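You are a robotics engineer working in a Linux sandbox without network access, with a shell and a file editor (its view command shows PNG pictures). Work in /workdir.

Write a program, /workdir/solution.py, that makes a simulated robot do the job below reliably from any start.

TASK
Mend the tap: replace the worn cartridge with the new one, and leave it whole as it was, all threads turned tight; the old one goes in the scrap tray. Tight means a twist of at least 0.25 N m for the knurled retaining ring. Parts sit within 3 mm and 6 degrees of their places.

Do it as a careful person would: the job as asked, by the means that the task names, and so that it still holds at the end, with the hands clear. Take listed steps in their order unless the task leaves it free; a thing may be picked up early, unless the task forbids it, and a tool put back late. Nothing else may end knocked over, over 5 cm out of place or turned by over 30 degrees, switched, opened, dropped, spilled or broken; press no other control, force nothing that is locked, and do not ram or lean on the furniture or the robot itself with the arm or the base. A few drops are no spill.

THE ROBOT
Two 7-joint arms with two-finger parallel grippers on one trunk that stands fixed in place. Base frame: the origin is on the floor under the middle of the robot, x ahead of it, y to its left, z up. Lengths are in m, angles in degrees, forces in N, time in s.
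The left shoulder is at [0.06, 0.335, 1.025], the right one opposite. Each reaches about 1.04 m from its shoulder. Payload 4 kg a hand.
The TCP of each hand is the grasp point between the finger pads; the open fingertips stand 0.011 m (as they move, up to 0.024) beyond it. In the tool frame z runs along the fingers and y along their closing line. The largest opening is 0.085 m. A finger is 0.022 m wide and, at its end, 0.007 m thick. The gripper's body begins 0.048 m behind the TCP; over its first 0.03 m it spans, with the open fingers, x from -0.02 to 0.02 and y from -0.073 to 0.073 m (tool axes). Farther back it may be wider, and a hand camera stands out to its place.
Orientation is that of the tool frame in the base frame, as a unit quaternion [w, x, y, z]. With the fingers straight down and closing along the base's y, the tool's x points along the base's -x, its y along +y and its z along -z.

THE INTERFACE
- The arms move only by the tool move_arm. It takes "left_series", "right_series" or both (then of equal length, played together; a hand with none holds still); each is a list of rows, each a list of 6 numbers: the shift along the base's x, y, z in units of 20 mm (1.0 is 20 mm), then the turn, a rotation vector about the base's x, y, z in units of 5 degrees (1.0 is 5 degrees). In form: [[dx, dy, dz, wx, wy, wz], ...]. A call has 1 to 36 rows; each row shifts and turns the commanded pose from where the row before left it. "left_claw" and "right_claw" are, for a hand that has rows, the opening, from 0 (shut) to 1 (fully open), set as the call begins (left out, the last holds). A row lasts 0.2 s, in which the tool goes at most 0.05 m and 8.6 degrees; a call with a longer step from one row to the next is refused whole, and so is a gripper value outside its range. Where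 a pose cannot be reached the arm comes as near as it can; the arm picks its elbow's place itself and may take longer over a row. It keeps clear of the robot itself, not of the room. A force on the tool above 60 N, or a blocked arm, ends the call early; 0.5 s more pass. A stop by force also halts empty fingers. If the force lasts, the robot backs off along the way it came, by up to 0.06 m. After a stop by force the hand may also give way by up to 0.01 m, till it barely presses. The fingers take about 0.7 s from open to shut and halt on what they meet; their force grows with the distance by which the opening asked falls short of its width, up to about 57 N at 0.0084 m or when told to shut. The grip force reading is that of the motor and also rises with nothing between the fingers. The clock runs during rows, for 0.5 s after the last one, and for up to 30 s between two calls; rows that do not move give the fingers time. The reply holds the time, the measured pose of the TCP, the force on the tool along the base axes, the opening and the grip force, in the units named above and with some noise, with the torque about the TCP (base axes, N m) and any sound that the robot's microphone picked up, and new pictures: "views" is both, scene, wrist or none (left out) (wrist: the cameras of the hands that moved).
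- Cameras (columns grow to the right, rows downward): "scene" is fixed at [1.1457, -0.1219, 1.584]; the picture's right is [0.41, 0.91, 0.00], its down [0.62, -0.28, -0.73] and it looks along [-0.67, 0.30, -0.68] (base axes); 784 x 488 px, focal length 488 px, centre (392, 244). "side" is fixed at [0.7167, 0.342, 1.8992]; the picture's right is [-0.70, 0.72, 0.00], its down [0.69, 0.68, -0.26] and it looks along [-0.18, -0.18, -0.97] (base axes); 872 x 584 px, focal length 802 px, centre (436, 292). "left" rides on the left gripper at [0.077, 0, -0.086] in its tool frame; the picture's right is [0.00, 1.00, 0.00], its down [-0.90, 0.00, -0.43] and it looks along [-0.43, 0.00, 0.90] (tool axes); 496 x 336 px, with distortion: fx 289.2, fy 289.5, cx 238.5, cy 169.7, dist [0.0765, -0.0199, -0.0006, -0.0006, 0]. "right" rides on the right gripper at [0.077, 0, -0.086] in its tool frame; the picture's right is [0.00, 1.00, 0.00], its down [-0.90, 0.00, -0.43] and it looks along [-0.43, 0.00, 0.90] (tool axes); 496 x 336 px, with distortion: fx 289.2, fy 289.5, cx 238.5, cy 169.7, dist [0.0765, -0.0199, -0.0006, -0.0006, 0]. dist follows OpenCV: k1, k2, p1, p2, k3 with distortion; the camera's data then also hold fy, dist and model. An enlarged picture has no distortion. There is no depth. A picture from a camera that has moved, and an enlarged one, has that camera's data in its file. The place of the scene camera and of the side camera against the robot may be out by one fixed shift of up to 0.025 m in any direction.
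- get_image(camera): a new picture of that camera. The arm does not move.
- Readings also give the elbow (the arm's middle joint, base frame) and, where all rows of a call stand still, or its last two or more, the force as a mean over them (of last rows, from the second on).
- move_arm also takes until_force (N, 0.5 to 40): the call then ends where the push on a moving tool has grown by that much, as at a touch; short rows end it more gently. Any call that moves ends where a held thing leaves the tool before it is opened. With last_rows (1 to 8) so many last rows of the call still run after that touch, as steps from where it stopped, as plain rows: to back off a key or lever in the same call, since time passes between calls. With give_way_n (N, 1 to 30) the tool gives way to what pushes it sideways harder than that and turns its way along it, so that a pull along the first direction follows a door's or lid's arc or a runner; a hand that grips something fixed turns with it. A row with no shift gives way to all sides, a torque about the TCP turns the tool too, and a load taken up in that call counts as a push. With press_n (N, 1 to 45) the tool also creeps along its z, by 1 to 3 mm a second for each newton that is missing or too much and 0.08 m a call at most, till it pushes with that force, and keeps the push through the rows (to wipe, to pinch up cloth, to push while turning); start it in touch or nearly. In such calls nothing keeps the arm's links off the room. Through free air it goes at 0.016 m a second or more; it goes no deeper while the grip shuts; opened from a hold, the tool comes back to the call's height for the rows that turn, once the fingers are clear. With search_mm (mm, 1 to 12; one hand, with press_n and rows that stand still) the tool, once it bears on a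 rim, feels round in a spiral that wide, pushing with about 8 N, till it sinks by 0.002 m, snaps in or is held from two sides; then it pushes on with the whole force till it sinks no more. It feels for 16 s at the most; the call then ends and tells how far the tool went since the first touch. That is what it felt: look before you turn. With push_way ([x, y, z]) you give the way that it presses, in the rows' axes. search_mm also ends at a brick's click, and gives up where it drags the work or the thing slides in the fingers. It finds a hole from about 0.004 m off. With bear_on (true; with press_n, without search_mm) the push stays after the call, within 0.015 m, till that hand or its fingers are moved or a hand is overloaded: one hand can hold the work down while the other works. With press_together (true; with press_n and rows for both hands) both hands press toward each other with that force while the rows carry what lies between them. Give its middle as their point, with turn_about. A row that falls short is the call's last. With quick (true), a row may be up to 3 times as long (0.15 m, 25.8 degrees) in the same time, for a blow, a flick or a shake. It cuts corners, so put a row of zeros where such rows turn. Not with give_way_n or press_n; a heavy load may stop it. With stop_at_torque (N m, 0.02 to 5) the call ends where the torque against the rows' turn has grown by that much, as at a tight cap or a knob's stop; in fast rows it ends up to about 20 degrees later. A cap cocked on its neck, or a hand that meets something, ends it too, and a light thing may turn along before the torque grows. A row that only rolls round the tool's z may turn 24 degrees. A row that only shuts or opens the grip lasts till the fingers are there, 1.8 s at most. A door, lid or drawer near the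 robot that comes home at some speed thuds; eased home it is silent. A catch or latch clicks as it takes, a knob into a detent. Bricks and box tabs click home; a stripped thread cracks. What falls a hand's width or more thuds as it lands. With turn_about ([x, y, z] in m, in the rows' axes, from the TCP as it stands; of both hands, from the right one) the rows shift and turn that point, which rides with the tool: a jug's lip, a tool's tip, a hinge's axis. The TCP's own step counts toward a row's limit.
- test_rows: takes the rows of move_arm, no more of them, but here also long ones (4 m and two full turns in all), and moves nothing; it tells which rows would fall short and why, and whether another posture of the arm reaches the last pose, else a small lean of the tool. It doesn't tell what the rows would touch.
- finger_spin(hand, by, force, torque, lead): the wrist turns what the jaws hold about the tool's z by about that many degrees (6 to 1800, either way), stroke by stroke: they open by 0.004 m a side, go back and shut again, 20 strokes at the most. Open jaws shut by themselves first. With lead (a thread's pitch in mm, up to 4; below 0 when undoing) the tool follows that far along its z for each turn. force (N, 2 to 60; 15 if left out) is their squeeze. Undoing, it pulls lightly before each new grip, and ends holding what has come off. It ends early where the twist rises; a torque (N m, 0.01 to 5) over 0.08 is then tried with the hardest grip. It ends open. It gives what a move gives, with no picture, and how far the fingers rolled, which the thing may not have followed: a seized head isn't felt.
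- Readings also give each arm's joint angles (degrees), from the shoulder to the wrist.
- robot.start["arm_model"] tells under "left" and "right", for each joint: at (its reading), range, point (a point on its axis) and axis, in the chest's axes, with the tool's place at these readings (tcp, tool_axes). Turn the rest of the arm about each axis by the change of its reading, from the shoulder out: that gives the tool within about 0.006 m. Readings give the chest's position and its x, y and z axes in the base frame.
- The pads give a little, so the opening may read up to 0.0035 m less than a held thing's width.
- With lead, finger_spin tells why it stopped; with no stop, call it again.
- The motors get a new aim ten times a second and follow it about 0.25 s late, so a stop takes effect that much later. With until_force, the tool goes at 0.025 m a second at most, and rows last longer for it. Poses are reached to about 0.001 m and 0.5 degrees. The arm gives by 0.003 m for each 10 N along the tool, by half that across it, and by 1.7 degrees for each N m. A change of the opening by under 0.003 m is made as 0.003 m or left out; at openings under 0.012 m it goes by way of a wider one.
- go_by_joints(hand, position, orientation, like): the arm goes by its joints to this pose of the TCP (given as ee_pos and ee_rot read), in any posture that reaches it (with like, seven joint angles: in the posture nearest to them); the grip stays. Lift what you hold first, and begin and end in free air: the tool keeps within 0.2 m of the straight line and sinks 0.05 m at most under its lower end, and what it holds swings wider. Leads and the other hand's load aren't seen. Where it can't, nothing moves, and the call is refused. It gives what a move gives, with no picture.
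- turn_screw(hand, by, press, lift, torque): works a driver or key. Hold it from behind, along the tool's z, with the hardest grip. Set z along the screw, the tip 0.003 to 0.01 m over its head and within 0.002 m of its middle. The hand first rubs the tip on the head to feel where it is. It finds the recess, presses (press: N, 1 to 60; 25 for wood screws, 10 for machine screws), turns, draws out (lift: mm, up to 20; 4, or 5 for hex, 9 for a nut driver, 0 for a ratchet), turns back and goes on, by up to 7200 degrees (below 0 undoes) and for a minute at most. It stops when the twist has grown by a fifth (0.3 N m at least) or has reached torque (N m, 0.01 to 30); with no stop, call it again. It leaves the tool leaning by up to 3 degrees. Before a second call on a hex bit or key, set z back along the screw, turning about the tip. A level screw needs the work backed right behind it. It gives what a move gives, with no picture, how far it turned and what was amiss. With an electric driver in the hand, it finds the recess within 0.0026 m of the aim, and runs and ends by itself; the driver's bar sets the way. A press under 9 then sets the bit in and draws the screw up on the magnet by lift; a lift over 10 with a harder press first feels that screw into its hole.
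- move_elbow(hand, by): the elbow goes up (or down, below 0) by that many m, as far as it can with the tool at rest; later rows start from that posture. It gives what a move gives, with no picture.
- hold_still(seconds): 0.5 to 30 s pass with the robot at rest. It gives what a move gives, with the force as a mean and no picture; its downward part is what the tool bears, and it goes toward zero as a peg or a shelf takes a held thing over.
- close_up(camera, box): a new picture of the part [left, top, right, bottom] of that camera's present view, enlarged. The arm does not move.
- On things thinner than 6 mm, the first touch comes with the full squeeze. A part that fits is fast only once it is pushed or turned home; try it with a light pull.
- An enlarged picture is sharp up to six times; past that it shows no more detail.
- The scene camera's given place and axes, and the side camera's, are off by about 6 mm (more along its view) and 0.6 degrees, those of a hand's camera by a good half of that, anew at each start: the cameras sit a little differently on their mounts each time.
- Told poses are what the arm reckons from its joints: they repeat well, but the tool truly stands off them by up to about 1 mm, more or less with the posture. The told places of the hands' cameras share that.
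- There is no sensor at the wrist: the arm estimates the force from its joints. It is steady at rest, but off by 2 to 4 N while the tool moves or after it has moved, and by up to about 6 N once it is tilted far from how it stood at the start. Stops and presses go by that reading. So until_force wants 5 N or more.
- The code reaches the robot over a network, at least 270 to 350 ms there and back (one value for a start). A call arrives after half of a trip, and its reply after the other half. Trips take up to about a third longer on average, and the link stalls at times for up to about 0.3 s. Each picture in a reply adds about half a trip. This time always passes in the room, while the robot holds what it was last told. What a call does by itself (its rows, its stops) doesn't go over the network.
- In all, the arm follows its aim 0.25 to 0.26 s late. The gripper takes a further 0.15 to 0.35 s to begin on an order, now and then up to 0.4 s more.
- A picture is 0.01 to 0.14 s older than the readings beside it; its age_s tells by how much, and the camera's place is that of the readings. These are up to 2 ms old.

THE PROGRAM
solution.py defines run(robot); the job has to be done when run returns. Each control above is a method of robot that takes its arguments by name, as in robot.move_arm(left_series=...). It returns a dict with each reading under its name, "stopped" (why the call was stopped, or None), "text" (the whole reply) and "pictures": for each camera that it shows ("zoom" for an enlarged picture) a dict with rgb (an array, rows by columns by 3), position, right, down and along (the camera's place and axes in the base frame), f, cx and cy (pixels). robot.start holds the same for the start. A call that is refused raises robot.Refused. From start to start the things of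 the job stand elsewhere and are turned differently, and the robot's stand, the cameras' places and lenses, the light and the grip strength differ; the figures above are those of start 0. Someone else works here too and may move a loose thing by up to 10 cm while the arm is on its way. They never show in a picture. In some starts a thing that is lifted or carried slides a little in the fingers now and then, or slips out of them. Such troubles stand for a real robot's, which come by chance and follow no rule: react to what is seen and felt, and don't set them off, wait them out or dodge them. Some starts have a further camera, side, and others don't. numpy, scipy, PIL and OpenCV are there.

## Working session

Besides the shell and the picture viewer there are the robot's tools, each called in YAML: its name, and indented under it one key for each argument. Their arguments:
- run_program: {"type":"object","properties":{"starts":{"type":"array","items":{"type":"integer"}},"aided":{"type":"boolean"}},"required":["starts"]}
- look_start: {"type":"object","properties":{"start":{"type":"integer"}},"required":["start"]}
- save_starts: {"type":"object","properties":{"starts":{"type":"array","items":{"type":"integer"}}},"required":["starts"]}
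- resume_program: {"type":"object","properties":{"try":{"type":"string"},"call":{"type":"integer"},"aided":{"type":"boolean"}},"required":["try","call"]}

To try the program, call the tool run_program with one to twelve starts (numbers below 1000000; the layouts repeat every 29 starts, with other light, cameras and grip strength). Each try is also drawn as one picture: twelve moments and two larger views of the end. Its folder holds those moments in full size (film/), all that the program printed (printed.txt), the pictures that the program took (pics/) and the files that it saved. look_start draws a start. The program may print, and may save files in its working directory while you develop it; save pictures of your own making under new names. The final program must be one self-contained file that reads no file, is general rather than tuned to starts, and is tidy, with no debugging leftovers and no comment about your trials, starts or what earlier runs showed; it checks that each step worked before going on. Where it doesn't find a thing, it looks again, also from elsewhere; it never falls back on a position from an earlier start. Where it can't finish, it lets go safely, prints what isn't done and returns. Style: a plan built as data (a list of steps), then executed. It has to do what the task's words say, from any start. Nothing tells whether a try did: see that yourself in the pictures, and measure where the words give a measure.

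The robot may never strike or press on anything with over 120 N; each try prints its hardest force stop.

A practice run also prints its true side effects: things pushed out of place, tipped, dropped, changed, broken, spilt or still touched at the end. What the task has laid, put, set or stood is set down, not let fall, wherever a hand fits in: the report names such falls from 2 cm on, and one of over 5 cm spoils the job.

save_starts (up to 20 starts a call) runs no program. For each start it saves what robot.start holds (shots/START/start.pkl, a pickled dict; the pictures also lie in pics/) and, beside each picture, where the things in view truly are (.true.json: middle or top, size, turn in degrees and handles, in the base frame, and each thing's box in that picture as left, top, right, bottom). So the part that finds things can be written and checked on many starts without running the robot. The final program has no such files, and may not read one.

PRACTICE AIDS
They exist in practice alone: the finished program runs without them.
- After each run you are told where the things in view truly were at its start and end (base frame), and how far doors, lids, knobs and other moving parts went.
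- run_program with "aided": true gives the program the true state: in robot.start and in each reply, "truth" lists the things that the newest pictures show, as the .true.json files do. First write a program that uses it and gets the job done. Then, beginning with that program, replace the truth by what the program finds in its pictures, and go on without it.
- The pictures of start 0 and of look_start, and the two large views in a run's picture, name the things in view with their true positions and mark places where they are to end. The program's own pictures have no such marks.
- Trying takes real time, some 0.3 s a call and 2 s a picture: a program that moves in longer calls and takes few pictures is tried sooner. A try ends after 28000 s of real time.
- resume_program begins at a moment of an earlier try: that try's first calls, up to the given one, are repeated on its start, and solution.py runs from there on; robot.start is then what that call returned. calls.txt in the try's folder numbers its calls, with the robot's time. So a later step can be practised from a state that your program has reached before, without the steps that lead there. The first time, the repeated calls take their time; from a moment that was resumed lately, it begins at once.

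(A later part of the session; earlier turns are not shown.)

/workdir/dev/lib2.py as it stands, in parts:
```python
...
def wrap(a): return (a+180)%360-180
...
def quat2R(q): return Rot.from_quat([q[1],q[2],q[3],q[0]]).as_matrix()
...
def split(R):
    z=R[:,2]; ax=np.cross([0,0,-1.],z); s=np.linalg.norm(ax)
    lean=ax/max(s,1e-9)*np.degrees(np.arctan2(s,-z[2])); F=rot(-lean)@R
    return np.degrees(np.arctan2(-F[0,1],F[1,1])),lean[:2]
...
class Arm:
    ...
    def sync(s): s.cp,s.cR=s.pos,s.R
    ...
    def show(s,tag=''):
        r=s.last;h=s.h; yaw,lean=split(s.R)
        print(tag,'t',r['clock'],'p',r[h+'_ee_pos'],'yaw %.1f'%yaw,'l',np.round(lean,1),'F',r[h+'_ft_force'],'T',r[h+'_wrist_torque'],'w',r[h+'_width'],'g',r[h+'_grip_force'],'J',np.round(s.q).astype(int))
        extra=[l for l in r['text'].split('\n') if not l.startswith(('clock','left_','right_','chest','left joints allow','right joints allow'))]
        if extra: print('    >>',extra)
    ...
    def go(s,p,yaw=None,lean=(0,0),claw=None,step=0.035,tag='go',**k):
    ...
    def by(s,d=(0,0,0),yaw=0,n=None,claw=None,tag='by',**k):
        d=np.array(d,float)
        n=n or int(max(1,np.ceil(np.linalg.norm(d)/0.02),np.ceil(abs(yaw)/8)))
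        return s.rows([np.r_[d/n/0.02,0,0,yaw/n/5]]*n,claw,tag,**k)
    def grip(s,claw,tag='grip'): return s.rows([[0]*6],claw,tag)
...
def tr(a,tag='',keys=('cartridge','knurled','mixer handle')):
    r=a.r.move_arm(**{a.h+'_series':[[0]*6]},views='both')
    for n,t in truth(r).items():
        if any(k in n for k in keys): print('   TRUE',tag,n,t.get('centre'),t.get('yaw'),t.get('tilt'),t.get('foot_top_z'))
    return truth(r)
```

resume_program:
  try: "008_start8"
  call: 70
  aided: true

```text
start 8: the program ran to its end; ended at 396 s after 38 calls; force stops 0; side effects: none; picture: runs/009_start8/film.png
truly, at the start (base frame, m): new cartridge middle [0.479, 0.098, 0.885], turned -163.0 degrees; knurled retaining ring middle [0.545, 0.22, 0.962], turned -90.0 degrees; mixer handle middle [0.545, 0.241, 0.991], turned -90.0 degrees; mixer tap scrap top [0.577, -0.049, 0.854], turned -99.0 degrees; scrap tray middle [0.577, -0.049, 0.864], turned -99.0 degrees; mixer tap middle [0.53, 0.271, 0.912], turned -90.0 degrees; vice jaw middle [0.77, -0.121, 0.931], slid to 0.03 (shut 0.0, open 0.06); flat pencil middle [0.681, 0.171, 0.853], turned -82.0 degrees; vice handle middle [0.77, -0.204, 0.925], turned to 1800.0 degrees (shut 0.0, open 3600.0)
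truly, at the end (base frame, m): new cartridge middle [0.545, 0.22, 0.963], turned -164.0 degrees; knurled retaining ring middle [0.545, 0.22, 0.962], turned 58.0 degrees; mixer handle middle [0.621, 0.102, 0.867], turned -91.0 degrees; worn cartridge middle [0.577, -0.049, 0.89], turned -90.0 degrees; mixer tap scrap top [0.577, -0.049, 0.854], turned -99.0 degrees; mixer tap middle [0.53, 0.271, 0.912], turned -90.0 degrees; flat pencil middle [0.681, 0.171, 0.853], turned -82.0 degrees; 13 amp plug fuse middle [0.78, 0.16, 0.853], turned -70.0 degrees; handles drawer middle [0.65, 0.263, 0.723], slid to 0.0 (shut 0.0, open 0.359); spotlight with spliced lead middle [0.701, 0.369, 0.88], turned -86.0 degrees; scrap tray middle [0.577, -0.049, 0.864], turned -99.0 degrees; abrasives drawer middle [0.65, 0.263, 0.61], slid to 0.0 (shut 0.0, open 0.359); vice jaw middle [0.77, -0.121, 0.931], slid to 0.03 (shut 0.0, open 0.06); water hammer damper middle [0.49, 0.655, 0.896], turned -90.0 degrees; heat gun middle [0.899, 0.452, 0.879], turned 180.0 degrees
truly, parts that move: vice jaw slides from 0 (shut) to 60 (open) mm: 30 at the start, 30 to 30 on the way, 30 at the end; vice handle turns from 0 (shut) to 3600 (open) degrees: 1800 at the start, 1800 to 1800 on the way, 1800 at the end; handles drawer slides from 0 (shut) to 359 (open) mm: 0 at the start, 0 to 0 on the way, 0 at the end; abrasives drawer slides from 0 (shut) to 359 (open) mm: 0 at the start, 0 to 0 on the way, 0 at the end
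0.0 0 [0.854, 0.925]
start t 294.3 p [0.5449, 0.2197, 0.976] yaw 89.8 l [ 0.1 -0.1] F [-3.7, 4.3, 7.9] T [-0.28, 0.02, 0.17] w 0.0508 g 32.4 J [ 7 29 -8 81  4 70 74]
   TRUE  new cartridge [0.545, 0.22, 0.963] -164.0 0 [0.928, 0.999]
   TRUE  knurled retaining ring [0.545, 0.22, 0.965] -84.0 0 [0.955, 0.975]
   TRUE  mixer handle [0.621, 0.102, 0.867] -91.0 0 [0.85, 0.884]
   TRUE  worn cartridge [0.577, -0.049, 0.89] -90.0 0 [0.854, 0.925]
grip t 297.6 p [0.5448, 0.2197, 0.976] yaw 89.7 l [ 0.1 -0.2] F [0.6, 1.5, 0.5] T [-0.27, -0.05, 0.15] w 0.0641 g 0.1 J [ 7 29 -8 82  5 70 74]
by t 300.6 p [0.5452, 0.219, 0.9723] yaw -109.8 l [0. 0.] F [0.0, -1.7, -0.3] T [0.25, -0.22, 0.07] w 0.0641 g 0.0 J [ 53  48  81  84 -48  88 -44]
   TRUE  new cartridge [0.545, 0.22, 0.963] -164.0 0 [0.928, 0.999]
   TRUE  knurled retaining ring [0.545, 0.22, 0.965] -84.0 0 [0.955, 0.975]
   TRUE  mixer handle [0.621, 0.102, 0.867] -91.0 0 [0.85, 0.884]
   TRUE  worn cartridge [0.577, -0.049, 0.89] -90.0 0 [0.854, 0.925]
spin t 325.9 p [0.5448, 0.2198, 0.9703] yaw 69.8 l [0.2 0.3] F [-0.8, -0.1, -0.7] T [0.0, -0.33, 0.01] w 0.0749 g 0.1 J [13 29  1 82  0 69 98]
    >> ['fingers rolled: 360.0', 'strokes: 3']
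   TRUE  new cartridge [0.545, 0.22, 0.963] -164.0 0 [0.928, 0.999]
   TRUE  knurled retaining ring [0.545, 0.22, 0.964] -85.0 0 [0.954, 0.974]
   TRUE  mixer handle [0.621, 0.102, 0.867] -91.0 0 [0.85, 0.884]
   TRUE  worn cartridge [0.577, -0.049, 0.89] -90.0 0 [0.854, 0.925]
spin t 363.1 p [0.545, 0.2196, 0.9703] yaw 69.8 l [0.3 0.1] F [-2.3, -1.0, 0.0] T [0.17, -0.53, -0.06] w 0.0749 g 0.0 J [ -7  33 -33  81  19  72  82]
    >> ['fingers rolled: 360.0', 'strokes: 4']
   TRUE  new cartridge [0.545, 0.22, 0.963] -164.0 0 [0.928, 0.999]
   TRUE  knurled retaining ring [0.545, 0.22, 0.962] -86.0 0 [0.952, 0.972]
   TRUE  mixer handle [0.621, 0.102, 0.867] -91.0 0 [0.85, 0.884]
   TRUE  worn cartridge [0.577, -0.049, 0.89] -90.0 0 [0.854, 0.925]
spin t 394.9 p [0.5449, 0.2199, 0.9694] yaw 102.7 l [0.7 0.2] F [-0.3, -0.9, -1.4] T [0.3, -0.32, -0.05] w 0.0756 g 0.1 J [ -1  31 -23  81  13  70  54]
    >> ['fingers rolled: 190.0', 'strokes: 4', 'stopped: the twist at the wrist rose to the torque asked for']
   TRUE  new cartridge [0.545, 0.22, 0.963] -164.0 0 [0.928, 0.999]
   TRUE  knurled retaining ring [0.545, 0.22, 0.962] 58.0 0 [0.952, 0.972]
   TRUE  mixer handle [0.621, 0.102, 0.867] -91.0 0 [0.85, 0.884]
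   TRUE  worn cartridge [0.577, -0.049, 0.89] -90.0 0 [0.854, 0.925]
```

```bash
cd /workdir; d=$(ls -d runs/* | tail -1); cut -c1-170 $d/printed.txt | grep -v 'worn cart\|mixer handle' | head -48; tail -1 $d/calls.txt
```

```text
go t 239.5 p [0.5449, 0.2204, 1.06] yaw 90.0 l [0.2 0.1] F [-0.2, 0.0, -1.1] T [-0.11, -0.17, 0.07] w 0.0515 g 0.1 J [12 26 -2 70  1 84 76]
go t 241.8 p [0.4792, 0.0986, 1.0599] yaw 90.0 l [0.2 0. ] F [-0.3, -0.2, -0.8] T [0.08, -0.14, -0.01] w 0.0515 g 0.1 J [25 24 -6 74  2 83 59]
go t 244.4 p [0.4795, 0.0978, 0.9161] yaw 89.9 l [ 0.2 -0. ] F [-2.3, 1.3, 0.7] T [-0.2, -0.5, -0.02] w 0.0464 g 0.0 J [26 30 -4 91  3 59 59]
grip t 245.9 p [0.4796, 0.0979, 0.9159] yaw 89.9 l [ 0.2 -0. ] F [-2.2, 1.3, 0.8] T [-0.21, -0.49, -0.02] w 0.0238 g 32.9 J [26 30 -4 91  3 59 59]
go t 248.6 p [0.4789, 0.0985, 1.0603] yaw 90.0 l [0.1 0.1] F [0.5, 0.4, -1.2] T [-0.09, -0.02, 0.01] w 0.0238 g 32.4 J [25 24 -5 74  2 83 59]
go t 250.2 p [0.5462, 0.2202, 1.0602] yaw 89.9 l [0.  0.2] F [-1.5, 0.3, -0.5] T [-0.15, -0.41, 0.14] w 0.0238 g 32.7 J [11 26 -3 70  2 84 76]
go t 251.3 p [0.5462, 0.2202, 1.0406] yaw 90.0 l [0.1 0.1] F [-1.1, 1.0, -1.3] T [-0.08, -0.31, 0.1] w 0.0238 g 32.9 J [11 27 -3 73  2 81 76]
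by t 257.5 p [0.5457, 0.2202, 0.9941] yaw 90.0 l [0.1 0.1] F [-0.9, -0.2, 0.2] T [-0.07, -0.31, 0.19] w 0.0238 g 33.0 J [12 28 -2 79  1 73 77]
    >> ["stopped in row 27 (left hand): the force on the tool changed by as much as was asked; the commanded pose now lies on the row's line, as far along as the tool got
   TRUE  new cartridge [0.546, 0.22, 0.964] -164.0 0 [0.928, 0.999]
   TRUE  knurled retaining ring [0.461, 0.0, 0.86] -85.0 0 [0.85, 0.87]
press t 260.5 p [0.5457, 0.22, 0.9941] yaw 90.0 l [ 0.1 -0.1] F [-6.0, 1.0, 14.0] T [-0.08, -0.34, 0.18] w 0.0238 g 32.9 J [12 28 -2 79  1 73 77]
grip t 262.6 p [0.5456, 0.22, 0.9941] yaw 90.0 l [0.1 0.1] F [-1.2, -0.7, -0.9] T [-0.02, -0.38, 0.13] w 0.0515 g 0.1 J [12 28 -2 79  1 73 77]
go t 263.8 p [0.5458, 0.2202, 1.0511] yaw 90.0 l [0.1 0.1] F [0.1, -0.6, -1.2] T [0.03, -0.22, 0.23] w 0.0515 g 0.0 J [11 26 -2 71  1 82 77]
   TRUE  new cartridge [0.546, 0.22, 0.963] -164.0 0 [0.928, 0.999]
   TRUE  knurled retaining ring [0.461, 0.0, 0.86] -85.0 0 [0.85, 0.87]
go t 268.0 p [0.4613, 0.0005, 1.0516] yaw 90.0 l [0.3 0. ] F [0.8, -1.6, -0.7] T [0.26, 0.04, 0.04] w 0.0724 g 0.0 J [36 30 -7 66  4 85 48]
go t 270.2 p [0.4615, 0.001, 0.866] yaw 89.8 l [0.1 0.1] F [0.1, -1.4, 0.3] T [0.07, -0.2, 0.18] w 0.0724 g 0.1 J [36 39 -5 86  4 56 48]
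grip t 272.3 p [0.4609, 0.0002, 0.8706] yaw 89.8 l [-0.2  0. ] F [-2.7, 1.2, 5.0] T [-0.09, -0.21, -0.06] w 0.0508 g 32.3 J [36 38 -5 86  4 56 48]
go t 274.3 p [0.4611, 0.0017, 1.0513] yaw 89.8 l [0.  0.2] F [-1.1, -0.1, -2.2] T [0.1, -0.43, 0.04] w 0.0508 g 31.9 J [35 30 -7 66  3 84 48]
go t 279.1 p [0.545, 0.219, 1.051] yaw -110.1 l [0. 0.] F [-0.4, -2.7, -1.6] T [0.37, -0.44, 0.04] w 0.0508 g 33.0 J [ 31  28  31  72 -14  84 -71]
go t 280.5 p [0.5457, 0.2193, 1.0104] yaw -110.2 l [ 0.1 -0.1] F [-0.6, 0.0, 0.5] T [0.05, -0.34, 0.11] w 0.0508 g 32.5 J [ 32  29  32  78 -15  77 -70]
by t 285.3 p [0.5447, 0.2197, 0.9765] yaw -110.2 l [0.2 0.3] F [-0.1, 0.9, 1.5] T [-0.04, -0.05, 0.1] w 0.0508 g 31.8 J [ 32  31  31  82 -16  72 -69]
    >> ["stopped in row 20 (left hand): the force on the tool changed by as much as was asked; the commanded pose now lies on the row's line, as far along as the tool got
   TRUE  new cartridge [0.545, 0.22, 0.963] -164.0 0 [0.928, 0.999]
   TRUE  knurled retaining ring [0.545, 0.22, 0.966] 75.0 0 [0.956, 0.976]
press t 288.1 p [0.5447, 0.2197, 0.9765] yaw -110.2 l [0.2 0.3] F [-2.9, 2.8, 7.3] T [0.0, 0.1, 0.08] w 0.0508 g 33.0 J [ 32  31  31  82 -16  72 -69]
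   TRUE  new cartridge [0.545, 0.22, 0.963] -164.0 0 [0.928, 0.999]
   TRUE  knurled retaining ring [0.545, 0.22, 0.966] 75.0 0 [0.956, 0.976]
start t 294.3 p [0.5449, 0.2197, 0.976] yaw 89.8 l [ 0.1 -0.1] F [-3.7, 4.3, 7.9] T [-0.28, 0.02, 0.17] w 0.0508 g 32.4 J [ 7 29 -8 81  4 70 74]
   TRUE  new cartridge [0.545, 0.22, 0.963] -164.0 0 [0.928, 0.999]
   TRUE  knurled retaining ring [0.545, 0.22, 0.965] -84.0 0 [0.955, 0.975]
grip t 297.6 p [0.5448, 0.2197, 0.976] yaw 89.7 l [ 0.1 -0.2] F [0.6, 1.5, 0.5] T [-0.27, -0.05, 0.15] w 0.0641 g 0.1 J [ 7 29 -8 82  5 70 74]
by t 300.6 p [0.5452, 0.219, 0.9723] yaw -109.8 l [0. 0.] F [0.0, -1.7, -0.3] T [0.25, -0.22, 0.07] w 0.0641 g 0.0 J [ 53  48  81  84 -48  88 -44]
   TRUE  new cartridge [0.545, 0.22, 0.963] -164.0 0 [0.928, 0.999]
   TRUE  knurled retaining ring [0.545, 0.22, 0.965] -84.0 0 [0.955, 0.975]
spin t 325.9 p [0.5448, 0.2198, 0.9703] yaw 69.8 l [0.2 0.3] F [-0.8, -0.1, -0.7] T [0.0, -0.33, 0.01] w 0.0749 g 0.1 J [13 29  1 82  0 69 98]
    >> ['fingers rolled: 360.0', 'strokes: 3']
   TRUE  new cartridge [0.545, 0.22, 0.963] -164.0 0 [0.928, 0.999]
   TRUE  knurled retaining ring [0.545, 0.22, 0.964] -85.0 0 [0.954, 0.974]
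spin t 363.1 p [0.545, 0.2196, 0.9703] yaw 69.8 l [0.3 0.1] F [-2.3, -1.0, 0.0] T [0.17, -0.53, -0.06] w 0.0749 g 0.0 J [ -7  33 -33  81  19  72  82]
    >> ['fingers rolled: 360.0', 'strokes: 4']
   TRUE  new cartridge [0.545, 0.22, 0.963] -164.0 0 [0.928, 0.999]
   TRUE  knurled retaining ring [0.545, 0.22, 0.962] -86.0 0 [0.952, 0.972]
spin t 394.9 p [0.5449, 0.2199, 0.9694] yaw 102.7 l [0.7 0.2] F [-0.3, -0.9, -1.4] T [0.3, -0.32, -0.05] w 0.0756 g 0.1 J [ -1  31 -23  81  13  70  54]
    >> ['fingers rolled: 190.0', 'strokes: 4', 'stopped: the twist at the wrist rose to the torque asked for']
   TRUE  new cartridge [0.545, 0.22, 0.963] -164.0 0 [0.928, 0.999]
   TRUE  knurled retaining ring [0.545, 0.22, 0.962] 58.0 0 [0.952, 0.972]
108 395.9 s move_arm
```

```bash
cd /workdir; cat > dev/e5.py <<'E'
def run(robot):
    a=Arm(robot,'left'); x,y=0.545,0.22
    a.show=lambda tag='':None
    a.go([x,y,0.975],150); a.by(yaw=-5,n=3); a.grip(0)
    def rep(tag):
        T=tr(a,keys=()); r=robot.hold_still(seconds=0.5)
        print(tag,'yaw %.1f'%split(quat2R(r['left_ee_rot']))[0],'Tz',r['left_wrist_torque'],'F',r['left_ft_force'],'ring',T['knurled retaining ring']['yaw'],'tap',T['mixer tap']['yaw'],T['mixer tap']['centre'],[l for l in a.last['text'].split('\n') if 'heard' in l])
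    rep('start')
    for i in range(22):
        a.by(yaw=-1 if i<6 else -4,n=2); rep(i)
E
cat dev/lib2.py dev/e5.py > solution.py
```

```text
(no output)
```

resume_program:
  try: "009_start8"
  call: 108
  aided: true

```text
start 8: the program ran to its end; ended at 487 s after 71 calls; force stops 0; side effects: mixer tap ring is still touched; picture: runs/010_start8/film.png
truly, at the start (base frame, m): new cartridge middle [0.479, 0.098, 0.885], turned -163.0 degrees; knurled retaining ring middle [0.545, 0.22, 0.962], turned -90.0 degrees; mixer handle middle [0.545, 0.241, 0.991], turned -90.0 degrees; mixer tap scrap top [0.577, -0.049, 0.854], turned -99.0 degrees; scrap tray middle [0.577, -0.049, 0.864], turned -99.0 degrees; mixer tap middle [0.53, 0.271, 0.912], turned -90.0 degrees; vice jaw middle [0.77, -0.121, 0.931], slid to 0.03 (shut 0.0, open 0.06); flat pencil middle [0.681, 0.171, 0.853], turned -82.0 degrees; vice handle middle [0.77, -0.204, 0.925], turned to 1800.0 degrees (shut 0.0, open 3600.0)
truly, at the end (base frame, m): new cartridge middle [0.546, 0.22, 0.963], turned -164.0 degrees; knurled retaining ring middle [0.545, 0.22, 0.962], turned 56.0 degrees; mixer handle middle [0.621, 0.102, 0.867], turned -91.0 degrees; worn cartridge middle [0.577, -0.049, 0.89], turned -90.0 degrees; mixer tap scrap top [0.577, -0.049, 0.854], turned -99.0 degrees; mixer tap middle [0.53, 0.271, 0.912], turned -90.0 degrees; flat pencil middle [0.681, 0.171, 0.853], turned -82.0 degrees; 13 amp plug fuse middle [0.78, 0.16, 0.853], turned -70.0 degrees; handles drawer middle [0.65, 0.263, 0.723], slid to 0.0 (shut 0.0, open 0.359); spotlight with spliced lead middle [0.701, 0.369, 0.88], turned -86.0 degrees; scrap tray middle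 [0.577, -0.049, 0.864], turned -99.0 degrees; abrasives drawer middle [0.65, 0.263, 0.61], slid to 0.0 (shut 0.0, open 0.359); vice jaw middle [0.77, -0.121, 0.931], slid to 0.03 (shut 0.0, open 0.06); water hammer damper middle [0.49, 0.655, 0.896], turned -90.0 degrees; heat gun middle [0.899, 0.452, 0.879], turned 180.0 degrees
truly, parts that move: vice jaw slides from 0 (shut) to 60 (open) mm: 30 at the start, 30 to 30 on the way, 30 at the end; vice handle turns from 0 (shut) to 3600 (open) degrees: 1800 at the start, 1800 to 1800 on the way, 1800 at the end; handles drawer slides from 0 (shut) to 359 (open) mm: 0 at the start, 0 to 0 on the way, 0 at the end; abrasives drawer slides from 0 (shut) to 359 (open) mm: 0 at the start, 0 to 0 on the way, 0 at the end
start yaw 144.7 Tz [0.13, -0.14, 0.19] F [-0.2, -0.7, 0.0] ring 67.0 tap -90.0 [0.53, 0.271, 0.912] []
0 yaw 143.9 Tz [0.02, -0.14, -0.04] F [-0.2, -0.8, -0.5] ring 67.0 tap -90.0 [0.53, 0.271, 0.912] []
1 yaw 143.1 Tz [0.13, -0.13, 0.15] F [-1.4, -3.5, -0.8] ring 67.0 tap -90.0 [0.53, 0.271, 0.912] []
2 yaw 142.1 Tz [-0.07, -0.25, -0.32] F [-1.5, -0.7, -1.0] ring 67.0 tap -90.0 [0.53, 0.271, 0.912] []
3 yaw 141.2 Tz [-0.29, -0.09, 0.05] F [-0.7, -0.4, -1.4] ring 66.0 tap -90.0 [0.53, 0.271, 0.912] []
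4 yaw 140.4 Tz [-0.23, -0.04, -0.1] F [0.0, -0.4, -1.1] ring 65.0 tap -90.0 [0.53, 0.271, 0.912] []
5 yaw 139.1 Tz [-0.13, -0.14, -0.33] F [-0.5, 0.2, 0.1] ring 64.0 tap -90.0 [0.53, 0.271, 0.912] []
6 yaw 135.4 Tz [0.37, -1.01, 0.16] F [-2.6, -0.2, -1.6] ring 61.0 tap -90.0 [0.53, 0.271, 0.912] []
7 yaw 131.6 Tz [-0.09, 0.05, 0.24] F [-1.5, -0.7, 0.7] ring 59.0 tap -90.0 [0.53, 0.271, 0.912] []
8 yaw 127.7 Tz [-0.09, -0.61, 0.83] F [-4.2, 0.8, -0.1] ring 58.0 tap -90.0 [0.53, 0.271, 0.912] []
9 yaw 123.2 Tz [-0.02, -0.55, 0.53] F [-0.5, -2.9, -1.3] ring 58.0 tap -90.0 [0.53, 0.271, 0.912] []
10 yaw 119.2 Tz [0.13, -0.39, 0.6] F [-2.7, -2.4, -1.0] ring 58.0 tap -90.0 [0.53, 0.271, 0.912] []
11 yaw 115.1 Tz [-0.04, 0.05, -0.2] F [-1.3, -0.1, 1.0] ring 57.0 tap -90.0 [0.53, 0.271, 0.912] []
12 yaw 110.7 Tz [-0.18, 0.2, -0.19] F [-1.4, -3.4, 1.0] ring 57.0 tap -90.0 [0.53, 0.271, 0.912] []
13 yaw 106.6 Tz [-0.12, 0.25, -0.2] F [0.0, 2.1, 0.1] ring 57.0 tap -90.0 [0.53, 0.271, 0.912] []
14 yaw 102.8 Tz [0.31, -1.04, 0.22] F [-2.3, -4.3, -0.1] ring 58.0 tap -90.0 [0.53, 0.271, 0.912] []
15 yaw 100.0 Tz [0.22, -0.5, 0.58] F [-2.6, 0.1, 0.4] ring 57.0 tap -90.0 [0.53, 0.271, 0.912] []
16 yaw 95.4 Tz [0.04, -0.41, 0.4] F [-1.7, -2.6, 3.5] ring 57.0 tap -90.0 [0.53, 0.271, 0.912] []
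17 yaw 91.6 Tz [0.53, -0.47, 0.36] F [0.7, -0.2, -2.8] ring 57.0 tap -90.0 [0.53, 0.271, 0.912] []
18 yaw 87.2 Tz [0.08, 0.37, 0.01] F [-0.7, 0.2, -0.4] ring 56.0 tap -90.0 [0.53, 0.271, 0.912] []
19 yaw 83.1 Tz [0.15, 0.37, -0.1] F [-0.2, -0.5, 0.3] ring 56.0 tap -90.0 [0.53, 0.271, 0.912] []
20 yaw 79.0 Tz [0.13, -0.42, -0.13] F [-2.0, 2.4, 2.1] ring 56.0 tap -90.0 [0.53, 0.271, 0.912] []
21 yaw 74.2 Tz [-0.05, -0.84, -0.37] F [-3.0, -3.5, 0.6] ring 56.0 tap -90.0 [0.53, 0.271, 0.912] []
```

```bash
cd /workdir; cat > dev/e5.py <<'E'
def run(robot):
    a=Arm(robot,'left'); x,y=0.545,0.22
    a.show=lambda tag='':None
    def rep(tag):
        T=tr(a,keys=()); r=robot.hold_still(seconds=0.5)
        print(tag,r['left_ee_pos'],'yaw %.1f'%split(quat2R(r['left_ee_rot']))[0],'T',r['left_wrist_torque'],'w',r['left_width'],'g',r['left_grip_force'],'ring',T['knurled retaining ring']['yaw'],'tap',T['mixer tap']['yaw'],[l for l in a.last['text'].split('\n') if 'heard' in l])
    rep('resume')
    a.go([x,y,0.972],150); rep('go'); a.by(yaw=-5,n=3); a.grip(0)
    rep('grip')
    for i in range(20):
        a.by(yaw=-3,n=2); rep(i)
    a.grip(0.8); rep('open')
E
cat dev/lib2.py dev/e5.py > solution.py
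```

```text
(no output)
```

resume_program:
  try: "009_start8"
  call: 108
  aided: true

```text
start 8: the program ran to its end; ended at 493 s after 72 calls; force stops 0; side effects: none; picture: runs/011_start8/film.png
truly, at the start (base frame, m): new cartridge middle [0.479, 0.098, 0.885], turned -163.0 degrees; knurled retaining ring middle [0.545, 0.22, 0.962], turned -90.0 degrees; mixer handle middle [0.545, 0.241, 0.991], turned -90.0 degrees; mixer tap scrap top [0.577, -0.049, 0.854], turned -99.0 degrees; scrap tray middle [0.577, -0.049, 0.864], turned -99.0 degrees; mixer tap middle [0.53, 0.271, 0.912], turned -90.0 degrees; vice jaw middle [0.77, -0.121, 0.931], slid to 0.03 (shut 0.0, open 0.06); flat pencil middle [0.681, 0.171, 0.853], turned -82.0 degrees; vice handle middle [0.77, -0.204, 0.925], turned to 1800.0 degrees (shut 0.0, open 3600.0)
truly, at the end (base frame, m): new cartridge middle [0.546, 0.22, 0.963], turned -164.0 degrees; knurled retaining ring middle [0.545, 0.22, 0.962], turned 55.0 degrees; mixer handle middle [0.621, 0.102, 0.867], turned -91.0 degrees; worn cartridge middle [0.577, -0.049, 0.89], turned -90.0 degrees; mixer tap scrap top [0.577, -0.049, 0.854], turned -99.0 degrees; mixer tap middle [0.53, 0.271, 0.912], turned -90.0 degrees; flat pencil middle [0.681, 0.171, 0.853], turned -82.0 degrees; 13 amp plug fuse middle [0.78, 0.16, 0.853], turned -70.0 degrees; handles drawer middle [0.65, 0.263, 0.723], slid to 0.0 (shut 0.0, open 0.359); spotlight with spliced lead middle [0.701, 0.369, 0.88], turned -86.0 degrees; scrap tray middle [0.577, -0.049, 0.864], turned -99.0 degrees; abrasives drawer middle [0.65, 0.263, 0.61], slid to 0.0 (shut 0.0, open 0.359); vice jaw middle [0.77, -0.121,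 0.931], slid to 0.03 (shut 0.0, open 0.06); water hammer damper middle [0.49, 0.655, 0.896], turned -90.0 degrees; heat gun middle [0.899, 0.452, 0.879], turned 180.0 degrees
truly, parts that move: vice jaw slides from 0 (shut) to 60 (open) mm: 30 at the start, 30 to 30 on the way, 30 at the end; vice handle turns from 0 (shut) to 3600 (open) degrees: 1800 at the start, 1800 to 1800 on the way, 1800 at the end; handles drawer slides from 0 (shut) to 359 (open) mm: 0 at the start, 0 to 0 on the way, 0 at the end; abrasives drawer slides from 0 (shut) to 359 (open) mm: 0 at the start, 0 to 0 on the way, 0 at the end
resume [0.5451, 0.2194, 0.9712] yaw 82.5 T [0.03, -0.34, -0.01] w 0.0637 g 0.1 ring 67.0 tap -90.0 []
go [0.5449, 0.2205, 0.9721] yaw 149.9 T [-0.14, -0.2, -0.07] w 0.0637 g 0.1 ring 67.0 tap -90.0 []
grip [0.5446, 0.2201, 0.9725] yaw 144.9 T [-0.07, -0.36, -0.39] w 0.05 g 32.7 ring 67.0 tap -90.0 []
0 [0.545, 0.2195, 0.9724] yaw 142.2 T [0.19, -0.29, 0.17] w 0.0493 g 30.8 ring 67.0 tap -90.0 []
1 [0.545, 0.2196, 0.9724] yaw 139.1 T [-0.43, -0.2, -0.02] w 0.0493 g 30.7 ring 64.0 tap -90.0 []
2 [0.5449, 0.2197, 0.9722] yaw 136.0 T [-0.18, -0.85, -0.27] w 0.0493 g 31.0 ring 62.0 tap -90.0 []
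3 [0.5448, 0.2198, 0.972] yaw 133.5 T [0.14, -0.87, 0.72] w 0.0497 g 31.0 ring 60.0 tap -90.0 []
4 [0.5449, 0.2202, 0.9719] yaw 130.7 T [0.07, -0.45, 0.83] w 0.0497 g 31.5 ring 58.0 tap -90.0 []
5 [0.5448, 0.2203, 0.9722] yaw 127.5 T [-0.02, -0.1, 0.15] w 0.05 g 32.8 ring 58.0 tap -90.0 []
6 [0.5446, 0.2204, 0.9727] yaw 124.5 T [0.3, -0.79, 0.17] w 0.0504 g 32.8 ring 58.0 tap -90.0 []
7 [0.5447, 0.2205, 0.9733] yaw 121.6 T [-0.2, 0.12, 0.42] w 0.0508 g 33.1 ring 57.0 tap -90.0 []
8 [0.5447, 0.2206, 0.973] yaw 118.2 T [-0.03, -0.21, 0.04] w 0.0508 g 33.4 ring 57.0 tap -90.0 []
9 [0.5449, 0.2206, 0.9726] yaw 115.2 T [0.04, -0.81, -0.16] w 0.0508 g 32.9 ring 57.0 tap -90.0 []
10 [0.545, 0.2206, 0.9725] yaw 111.8 T [0.15, -0.77, -0.09] w 0.0508 g 32.6 ring 57.0 tap -90.0 []
11 [0.5449, 0.2208, 0.9724] yaw 108.6 T [0.3, -0.91, 0.15] w 0.0504 g 33.0 ring 57.0 tap -90.0 []
12 [0.545, 0.2209, 0.9723] yaw 105.5 T [-0.09, 0.39, -0.14] w 0.05 g 32.7 ring 57.0 tap -90.0 []
13 [0.545, 0.2211, 0.9721] yaw 102.7 T [-0.16, 0.16, -0.12] w 0.0497 g 31.3 ring 57.0 tap -90.0 []
14 [0.545, 0.2206, 0.9717] yaw 100.6 T [-0.14, 0.36, 0.33] w 0.0493 g 31.2 ring 57.0 tap -90.0 []
15 [0.545, 0.221, 0.9722] yaw 97.9 T [-0.02, -0.01, 0.41] w 0.05 g 32.0 ring 56.0 tap -90.0 []
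16 [0.5451, 0.2201, 0.9729] yaw 94.8 T [0.04, 0.21, 0.37] w 0.0504 g 33.1 ring 56.0 tap -90.0 []
17 [0.5451, 0.2204, 0.9724] yaw 91.3 T [-0.1, -1.04, 0.28] w 0.0508 g 32.6 ring 56.0 tap -90.0 []
18 [0.5452, 0.2206, 0.9716] yaw 88.5 T [-0.05, -1.14, 0.14] w 0.0508 g 33.0 ring 55.0 tap -90.0 []
19 [0.5452, 0.2206, 0.9723] yaw 85.2 T [0.05, 0.09, -0.04] w 0.0508 g 32.8 ring 55.0 tap -90.0 []
open [0.5452, 0.2206, 0.9723] yaw 84.7 T [-0.01, -0.21, -0.09] w 0.068 g 0.1 ring 55.0 tap -90.0 []
```

```bash
cd /workdir; cat > dev/e5.py <<'E'
def run(robot):
    a=Arm(robot,'left'); x,y=0.545,0.22
    a.show=lambda tag='':None
    def rep(tag):
        r=a.last; yaw=split(a.R)[0]; T=tr(a,keys=())
        print(tag,'yaw %.1f lag %.2f'%(yaw,wrap(yaw-split(a.cR)[0])),'Tz',r['left_wrist_torque'][2],'w',r['left_width'],'ring',T['knurled retaining ring']['yaw'],'tap',T['mixer tap']['yaw'],(r['stopped'] or '')[:40],[l for l in a.last['text'].split('\n') if 'heard' in l])
    a.go([x,y,0.972],150,claw=0.8); rep('go'); a.grip(0); rep('grip')
    for tq in (0.4,0.6,0.9,1.3):
        a.by(yaw=-40,n=20,stop_at_torque=tq); rep('tq %.1f'%tq)
        a.grip(0.8); rep('  open'); a.go([x,y,0.972],150); a.grip(0)
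    a.grip(0.8); T=tr(a,keys=()); a.go([x,y,0.972],T['knurled retaining ring']['yaw']+75); rep('flat'); a.grip(0); rep('grip')
    for i in range(12):
        a.by(yaw=1.0,n=2); rep(i)
E
cat dev/lib2.py dev/e5.py > solution.py
```

```text
(no output)
```

resume_program:
  try: "009_start8"
  call: 108
  aided: true

```text
start 8: the program ran to its end; ended at 485 s after 58 calls; force stops 0; side effects: mixer tap ring is still touched; picture: runs/012_start8/film.png
truly, at the start (base frame, m): new cartridge middle [0.479, 0.098, 0.885], turned -163.0 degrees; knurled retaining ring middle [0.545, 0.22, 0.962], turned -90.0 degrees; mixer handle middle [0.545, 0.241, 0.991], turned -90.0 degrees; mixer tap scrap top [0.577, -0.049, 0.854], turned -99.0 degrees; scrap tray middle [0.577, -0.049, 0.864], turned -99.0 degrees; mixer tap middle [0.53, 0.271, 0.912], turned -90.0 degrees; vice jaw middle [0.77, -0.121, 0.931], slid to 0.03 (shut 0.0, open 0.06); flat pencil middle [0.681, 0.171, 0.853], turned -82.0 degrees; vice handle middle [0.77, -0.204, 0.925], turned to 1800.0 degrees (shut 0.0, open 3600.0)
truly, at the end (base frame, m): new cartridge middle [0.546, 0.22, 0.963], turned -164.0 degrees; knurled retaining ring middle [0.545, 0.22, 0.962], turned 70.0 degrees; mixer handle middle [0.621, 0.102, 0.867], turned -91.0 degrees; worn cartridge middle [0.577, -0.049, 0.89], turned -90.0 degrees; mixer tap scrap top [0.577, -0.049, 0.854], turned -99.0 degrees; mixer tap middle [0.53, 0.271, 0.912], turned -90.0 degrees; flat pencil middle [0.681, 0.171, 0.853], turned -82.0 degrees; 13 amp plug fuse middle [0.78, 0.16, 0.853], turned -70.0 degrees; handles drawer middle [0.65, 0.263, 0.723], slid to 0.0 (shut 0.0, open 0.359); spotlight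 with spliced lead middle [0.701, 0.369, 0.88], turned -86.0 degrees; scrap tray middle [0.577, -0.049, 0.864], turned -99.0 degrees; abrasives drawer middle [0.65, 0.263, 0.61], slid to 0.0 (shut 0.0, open 0.359); vice jaw middle [0.77, -0.121, 0.931], slid to 0.03 (shut 0.0, open 0.06); water hammer damper middle [0.49, 0.655, 0.896], turned -90.0 degrees; heat gun middle [0.899, 0.452, 0.879], turned 180.0 degrees
truly, parts that move: vice jaw slides from 0 (shut) to 60 (open) mm: 30 at the start, 30 to 30 on the way, 30 at the end; vice handle turns from 0 (shut) to 3600 (open) degrees: 1800 at the start, 1800 to 1800 on the way, 1800 at the end; handles drawer slides from 0 (shut) to 359 (open) mm: 0 at the start, 0 to 0 on the way, 0 at the end; abrasives drawer slides from 0 (shut) to 359 (open) mm: 0 at the start, 0 to 0 on the way, 0 at the end
go yaw 150.0 lag -0.02 Tz -0.03 w 0.0688 ring 67.0 tap -90.0  []
grip yaw 149.9 lag -0.13 Tz -0.04 w 0.0504 ring 67.0 tap -90.0  []
tq 0.4 yaw 148.5 lag 0.00 Tz -0.17 w 0.0504 ring 68.0 tap -90.0 stopped in row 3 (left hand): the torque []
  open yaw 148.9 lag 0.36 Tz -0.01 w 0.0684 ring 68.0 tap -90.0  []
tq 0.6 yaw 137.8 lag 0.00 Tz 0.32 w 0.0493 ring 63.0 tap -90.0 stopped in row 8 (left hand): the torque []
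  open yaw 138.2 lag 0.36 Tz 0.03 w 0.0688 ring 63.0 tap -90.0  []
tq 0.9 yaw 132.7 lag 0.00 Tz -0.07 w 0.0497 ring 59.0 tap -90.0 stopped in row 11 (left hand): the torqu []
  open yaw 133.1 lag 0.36 Tz -0.03 w 0.0677 ring 59.0 tap -90.0  []
tq 1.3 yaw 111.1 lag 1.10 Tz 0.51 w 0.0504 ring 58.0 tap -90.0  []
  open yaw 110.1 lag 0.11 Tz 0.11 w 0.0688 ring 58.0 tap -90.0  []
flat yaw 133.1 lag 0.08 Tz 0.07 w 0.068 ring 58.0 tap -90.0  []
grip yaw 133.2 lag 0.23 Tz 0.46 w 0.0493 ring 58.0 tap -90.0  []
0 yaw 133.3 lag -0.67 Tz 0.05 w 0.0493 ring 58.0 tap -90.0  []
1 yaw 134.3 lag -0.69 Tz -0.73 w 0.0493 ring 59.0 tap -90.0  []
2 yaw 135.5 lag -0.52 Tz 0.04 w 0.0497 ring 60.0 tap -90.0  []
3 yaw 136.5 lag -0.54 Tz -0.08 w 0.0497 ring 61.0 tap -90.0  []
4 yaw 137.5 lag -0.45 Tz -0.53 w 0.0497 ring 62.0 tap -90.0  []
5 yaw 138.6 lag -0.37 Tz 0.06 w 0.0497 ring 63.0 tap -90.0  []
6 yaw 139.7 lag -0.35 Tz -0.49 w 0.0497 ring 64.0 tap -90.0  []
7 yaw 140.7 lag -0.26 Tz -0.16 w 0.0493 ring 65.0 tap -90.0  []
8 yaw 141.7 lag -0.28 Tz -0.14 w 0.0493 ring 66.0 tap -90.0  []
9 yaw 142.9 lag -0.09 Tz -0.34 w 0.0493 ring 68.0 tap -90.0  []
10 yaw 144.0 lag -0.00 Tz 0.02 w 0.0493 ring 69.0 tap -90.0  []
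11 yaw 145.2 lag 0.20 Tz -0.29 w 0.0493 ring 70.0 tap -90.0  []
```

```bash
cd /workdir; cat > dev/e6.py <<'E'
def run(robot):
    a=Arm(robot,'left'); x,y=0.545,0.22; D=90
    def go(p,yaw,**k):
        a.go(p,yaw,**k)
        if np.linalg.norm(a.pos-p)>0.0012: a.sync(); a.go(p,yaw,tag='fix')
    go([x,y,1.06],D); hx,hy=0.6205,0.0812
    go([hx,hy,1.06],D,claw=0.75); go([hx,hy,0.876],D); a.grip(0); go([hx,hy,1.06],D)
    for off in (0.003,0.002,0.001):
        go([x,y+off,1.06],D); go([x,y+off,1.032],D)
        a.by([0,0,-0.04],until_force=7,n=20); tr(a,keys=('mixer handle',))
        if off>0.0015: a.by([0,0,0.04])
    for f in (10,20,30,45):
        a.by(n=5,press_n=f,tag='press%d'%f); tr(a,keys=('mixer handle','mixer tap'))
    a.grip(0.75); go([x,y,1.08],D); tr(a)
E
cat dev/lib2.py dev/e6.py > solution.py
```

```text
(no output)
```

resume_program:
  try: "009_start8"
  call: 108
  aided: true

```text
start 8: the program ran to its end; ended at 448 s after 32 calls; force stops 0; side effects: none; picture: runs/013_start8/film.png
truly, at the start (base frame, m): new cartridge middle [0.479, 0.098, 0.885], turned -163.0 degrees; knurled retaining ring middle [0.545, 0.22, 0.962], turned -90.0 degrees; mixer handle middle [0.545, 0.241, 0.991], turned -90.0 degrees; mixer tap scrap top [0.577, -0.049, 0.854], turned -99.0 degrees; scrap tray middle [0.577, -0.049, 0.864], turned -99.0 degrees; mixer tap middle [0.53, 0.271, 0.912], turned -90.0 degrees; vice jaw middle [0.77, -0.121, 0.931], slid to 0.03 (shut 0.0, open 0.06); flat pencil middle [0.681, 0.171, 0.853], turned -82.0 degrees; vice handle middle [0.77, -0.204, 0.925], turned to 1800.0 degrees (shut 0.0, open 3600.0)
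truly, at the end (base frame, m): knurled retaining ring middle [0.545, 0.22, 0.962], turned 67.0 degrees; mixer handle middle [0.546, 0.241, 0.992], turned -91.0 degrees; worn cartridge middle [0.577, -0.049, 0.89], turned -90.0 degrees; mixer tap scrap top [0.577, -0.049, 0.854], turned -99.0 degrees; mixer tap middle [0.53, 0.271, 0.912], turned -90.0 degrees; flat pencil middle [0.681, 0.171, 0.853], turned -82.0 degrees; 13 amp plug fuse middle [0.78, 0.16, 0.853], turned -70.0 degrees; spotlight with spliced lead middle [0.701, 0.369, 0.88], turned -86.0 degrees; scrap tray middle [0.577, -0.049, 0.864], turned -99.0 degrees; handles drawer middle [0.65, 0.263, 0.723], slid to 0.0 (shut 0.0, open 0.359); vice jaw middle [0.77, -0.121, 0.931], slid to 0.03 (shut 0.0, open 0.06)
truly, parts that move: vice jaw slides from 0 (shut) to 60 (open) mm: 30 at the start, 30 to 30 on the way, 30 at the end; vice handle turns from 0 (shut) to 3600 (open) degrees: 1800 at the start, 1800 to 1800 on the way, 1800 at the end; handles drawer slides from 0 (shut) to 359 (open) mm: 0 at the start, 0 to 0 on the way, 0 at the end; abrasives drawer slides from 0 (shut) to 359 (open) mm: 0 at the start, 0 to 0 on the way, 0 at the end
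, 0.2218, 1.0322] yaw 90.2 l [-0.1 -0.1] F [-1.1, -2.1, -0.7] T [0.33, -0.35, -0.01] w 0.04 g 32.5 J [  1  28 -20  74   9  80  70]
by t 427.8 p [0.5456, 0.2199, 1.0013] yaw 90.0 l [-0.2  0. ] F [-0.6, -4.7, 1.8] T [0.2, -0.39, 0.23] w 0.04 g 32.5 J [  1  29 -19  78  10  75  70]
    >> ["stopped in row 18 (left hand): the force on the tool changed by as much as was asked; the commanded pose now lies on the row's line, as far along as the tool got"]
   TRUE  mixer handle [0.546, 0.241, 0.992] -91.0 0 [0.975, 1.009]
press10 t 430.8 p [0.5456, 0.2199, 1.0012] yaw 90.0 l [-0.2 -0.2] F [-2.6, -4.1, 9.8] T [0.23, -0.34, 0.23] w 0.04 g 32.8 J [  1  29 -19  78  10  74  70]
   TRUE  mixer handle [0.546, 0.241, 0.992] -91.0 0 [0.975, 1.009]
   TRUE  mixer tap scrap None -99.0 None None
   TRUE  mixer tap [0.53, 0.271, 0.912] -90.0 0 [0.85, 0.974]
press20 t 434.0 p [0.5456, 0.2199, 1.0011] yaw 90.1 l [-0.2 -0.4] F [-5.0, -3.0, 19.5] T [0.21, -0.28, 0.23] w 0.04 g 32.8 J [  1  29 -19  78  10  74  70]
   TRUE  mixer handle [0.546, 0.241, 0.992] -91.0 0 [0.975, 1.009]
   TRUE  mixer tap scrap None -99.0 None None
   TRUE  mixer tap [0.53, 0.271, 0.912] -90.0 0 [0.85, 0.974]
press30 t 437.0 p [0.5457, 0.2201, 0.994] yaw 90.2 l [-0.2 -0.3] F [-5.1, -0.1, 26.4] T [-0.08, 0.1, 0.26] w 0.04 g 32.6 J [  1  29 -19  79  10  73  69]
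   TRUE  mixer handle [0.546, 0.241, 0.992] -91.0 0 [0.975, 1.009]
   TRUE  mixer tap scrap None -99.0 None None
   TRUE  mixer tap [0.53, 0.271, 0.912] -90.0 0 [0.85, 0.974]
press45 t 440.1 p [0.5458, 0.2201, 0.9939] yaw 90.1 l [-0.1 -0.2] F [-7.9, 1.3, 44.3] T [-0.01, 0.54, 0.26] w 0.04 g 32.1 J [  1  30 -19  79  10  73  69]
   TRUE  mixer handle [0.546, 0.241, 0.992] -91.0 0 [0.975, 1.009]
   TRUE  mixer tap scrap None -99.0 None None
   TRUE  mixer tap [0.53, 0.271, 0.912] -90.0 0 [0.85, 0.974]
grip t 443.7 p [0.5457, 0.2202, 0.994] yaw 90.2 l [-0.2 -0. ] F [0.0, -1.1, -0.3] T [0.12, -0.18, 0.13] w 0.0641 g 0.0 J [  1  30 -19  79  10  73  69]
go t 445.1 p [0.5447, 0.2214, 1.0535] yaw 90.2 l [0.2 0.2] F [-1.0, 0.0, -2.3] T [-0.06, -0.31, -0.08] w 0.0641 g 0.0 J [  1  28 -20  70   9  84  70]
fix t 446.1 p [0.5451, 0.2199, 1.0793] yaw 89.6 l [-0.2 -0.1] F [-1.5, 0.3, -0.1] T [-0.13, -0.47, -0.08] w 0.0641 g 0.0 J [  1  27 -20  66   9  88  71]
   TRUE  knurled retaining ring [0.545, 0.22, 0.962] 67.0 0 [0.952, 0.972]
   TRUE  mixer handle [0.546, 0.241, 0.992] -91.0 0 [0.975, 1.009]
   TRUE  worn cartridge [0.577, -0.049, 0.89] -90.0 0 [0.854, 0.925]
```

```bash
cd /workdir; d=$(ls -d runs/* | tail -1); cut -c1-130 $d/printed.txt | head -24
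```

```text
go t 394.5 p [0.5451, 0.2205, 1.0605] yaw 89.7 l [-0.1 -0.1] F [0.4, 0.0, -2.1] T [-0.06, -0.18, -0.09] w 0.0637 g 0.1 J [  1  28 
go t 396.3 p [0.6202, 0.0809, 1.06] yaw 90.3 l [0.1 0.1] F [-0.2, -0.3, 0.3] T [0.1, -0.32, -0.04] w 0.0637 g 0.0 J [ 19  47 -17  
go t 398.3 p [0.6209, 0.081, 0.8754] yaw 90.2 l [-0.  0.] F [-1.3, -0.8, -0.3] T [0.07, -0.33, -0.04] w 0.0637 g 0.0 J [ 16  51 -1
grip t 400.8 p [0.6207, 0.0808, 0.8758] yaw 90.2 l [-0.  0.] F [-1.3, -0.4, -0.8] T [0.01, -0.32, -0.04] w 0.04 g 32.3 J [ 16  51 
go t 402.8 p [0.62, 0.0808, 1.0595] yaw 90.2 l [-0.   0.2] F [0.0, -1.8, -1.6] T [0.27, -0.25, 0.0] w 0.04 g 32.4 J [ 19  47 -17  
go t 404.6 p [0.5447, 0.2232, 1.0602] yaw 90.1 l [-0.2 -0. ] F [0.2, -1.6, -0.6] T [0.36, -0.24, 0.16] w 0.04 g 32.5 J [  1  27 -2
go t 405.6 p [0.5452, 0.2222, 1.0319] yaw 90.2 l [ 0.  -0.2] F [-0.6, -0.1, -0.3] T [0.03, -0.27, 0.16] w 0.04 g 32.9 J [  1  28 -
by t 408.8 p [0.5451, 0.2232, 1.0159] yaw 90.2 l [-0.  0.] F [-1.3, -0.5, 0.1] T [0.16, -0.35, 0.12] w 0.04 g 32.2 J [  1  28 -19 
    >> ["stopped in row 12 (left hand): the force on the tool changed by as much as was asked; the commanded pose now lies on the 
   TRUE  mixer handle [0.545, 0.244, 1.007] -91.0 0 [0.99, 1.024]
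by t 411.2 p [0.5449, 0.2229, 1.0559] yaw 90.2 l [-0.  0.] F [-0.4, -0.2, -1.1] T [0.09, -0.2, 0.02] w 0.04 g 33.2 J [  1  28 -20 
go t 412.3 p [0.5446, 0.2222, 1.0597] yaw 89.6 l [0. 0.] F [-0.7, 0.4, -2.1] T [-0.02, -0.24, -0.08] w 0.04 g 33.0 J [  1  27 -20 
go t 413.3 p [0.5448, 0.2217, 1.0326] yaw 89.6 l [-0.  -0.2] F [-0.8, -1.6, -0.3] T [0.29, -0.27, 0.0] w 0.04 g 32.5 J [  1  28 -2
by t 417.7 p [0.5454, 0.2198, 1.001] yaw 89.5 l [-0.2 -0.1] F [0.3, -2.4, 1.4] T [0.03, -0.3, 0.15] w 0.04 g 32.3 J [  1  29 -20  
    >> ["stopped in row 18 (left hand): the force on the tool changed by as much as was asked; the commanded pose now lies on the 
   TRUE  mixer handle [0.546, 0.241, 0.992] -91.0 0 [0.975, 1.01]
by t 420.1 p [0.5453, 0.2223, 1.0411] yaw 89.6 l [-0.2 -0.1] F [0.2, -1.6, -0.8] T [0.03, -0.13, -0.08] w 0.04 g 33.0 J [  1  28 -
go t 421.1 p [0.5441, 0.2228, 1.0598] yaw 90.2 l [0.2 0.1] F [-0.1, -0.6, -1.2] T [0.11, -0.2, -0.03] w 0.04 g 32.6 J [  1  27 -20
fix t 422.1 p [0.5458, 0.2215, 1.0603] yaw 90.2 l [0.3 0.2] F [-0.9, 0.7, 0.4] T [-0.09, -0.39, -0.04] w 0.04 g 33.0 J [  1  28 -2
go t 423.3 p [0.5458, 0.2218, 1.0322] yaw 90.2 l [-0.1 -0.1] F [-1.1, -2.1, -0.7] T [0.33, -0.35, -0.01] w 0.04 g 32.5 J [  1  28 
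by t 427.8 p [0.5456, 0.2199, 1.0013] yaw 90.0 l [-0.2  0. ] F [-0.6, -4.7, 1.8] T [0.2, -0.39, 0.23] w 0.04 g 32.5 J [  1  29 -19
    >> ["stopped in row 18 (left hand): the force on the tool changed by as much as was asked; the commanded pose now lies on the 
   TRUE  mixer handle [0.546, 0.241, 0.992] -91.0 0 [0.975, 1.009]
press10 t 430.8 p [0.5456, 0.2199, 1.0012] yaw 90.0 l [-0.2 -0.2] F [-2.6, -4.1, 9.8] T [0.23, -0.34, 0.23] w 0.04 g 32.8 J [  1  
```

```bash
cd /workdir; cat > dev/e6.py <<'E'
def run(robot):
    a=Arm(robot,'left'); x,y=0.545,0.22; D=90
    a.show=lambda tag='':print(tag,a.pos,a.last['left_ft_force'],a.w,[l for l in a.last['text'].split('\n') if 'heard' in l]) if tag not in('go','fix') else None
    def go(p,yaw,**k):
        a.go(p,yaw,**k)
        if np.linalg.norm(a.pos-p)>0.0012: a.sync(); a.go(p,yaw,tag='fix')
    def pull():
        a.grip(0.75); go([x,y,1.03],D); go([x,y,1.001],D); a.grip(0)
        for i in range(5): a.by([0,0,0.002],tag='pull')
        tr(a,keys=('mixer handle',))
    go([x,y,1.06],D); hx,hy=0.6205,0.0812
    go([hx,hy,1.06],D,claw=0.75); go([hx,hy,0.876],D); a.grip(0); go([hx,hy,1.06],D)
    go([x,y,1.06],D); go([x,y,1.022],D)
    a.by([0,0,-0.03],until_force=7,n=15); tr(a,keys=('mixer handle',))
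    pull()
    a.by([0,0,-0.03],until_force=7,n=15); a.by(n=5,press_n=18,tag='press18'); tr(a,keys=('mixer handle',))
    pull()
    a.by([0,0,-0.03],until_force=7,n=15); a.grip(0.75); go([x,y,1.05],D); a.grip(0); a.by([0,0,-0.03],until_force=7,n=15)
    for f in (15,30,45):
        a.by(n=5,press_n=f,tag='top%d'%f); tr(a,keys=('mixer handle',))
    go([x,y,1.06],D); pull()
E
cat dev/lib2.py dev/e6.py > solution.py
```

```text
(no output)
```

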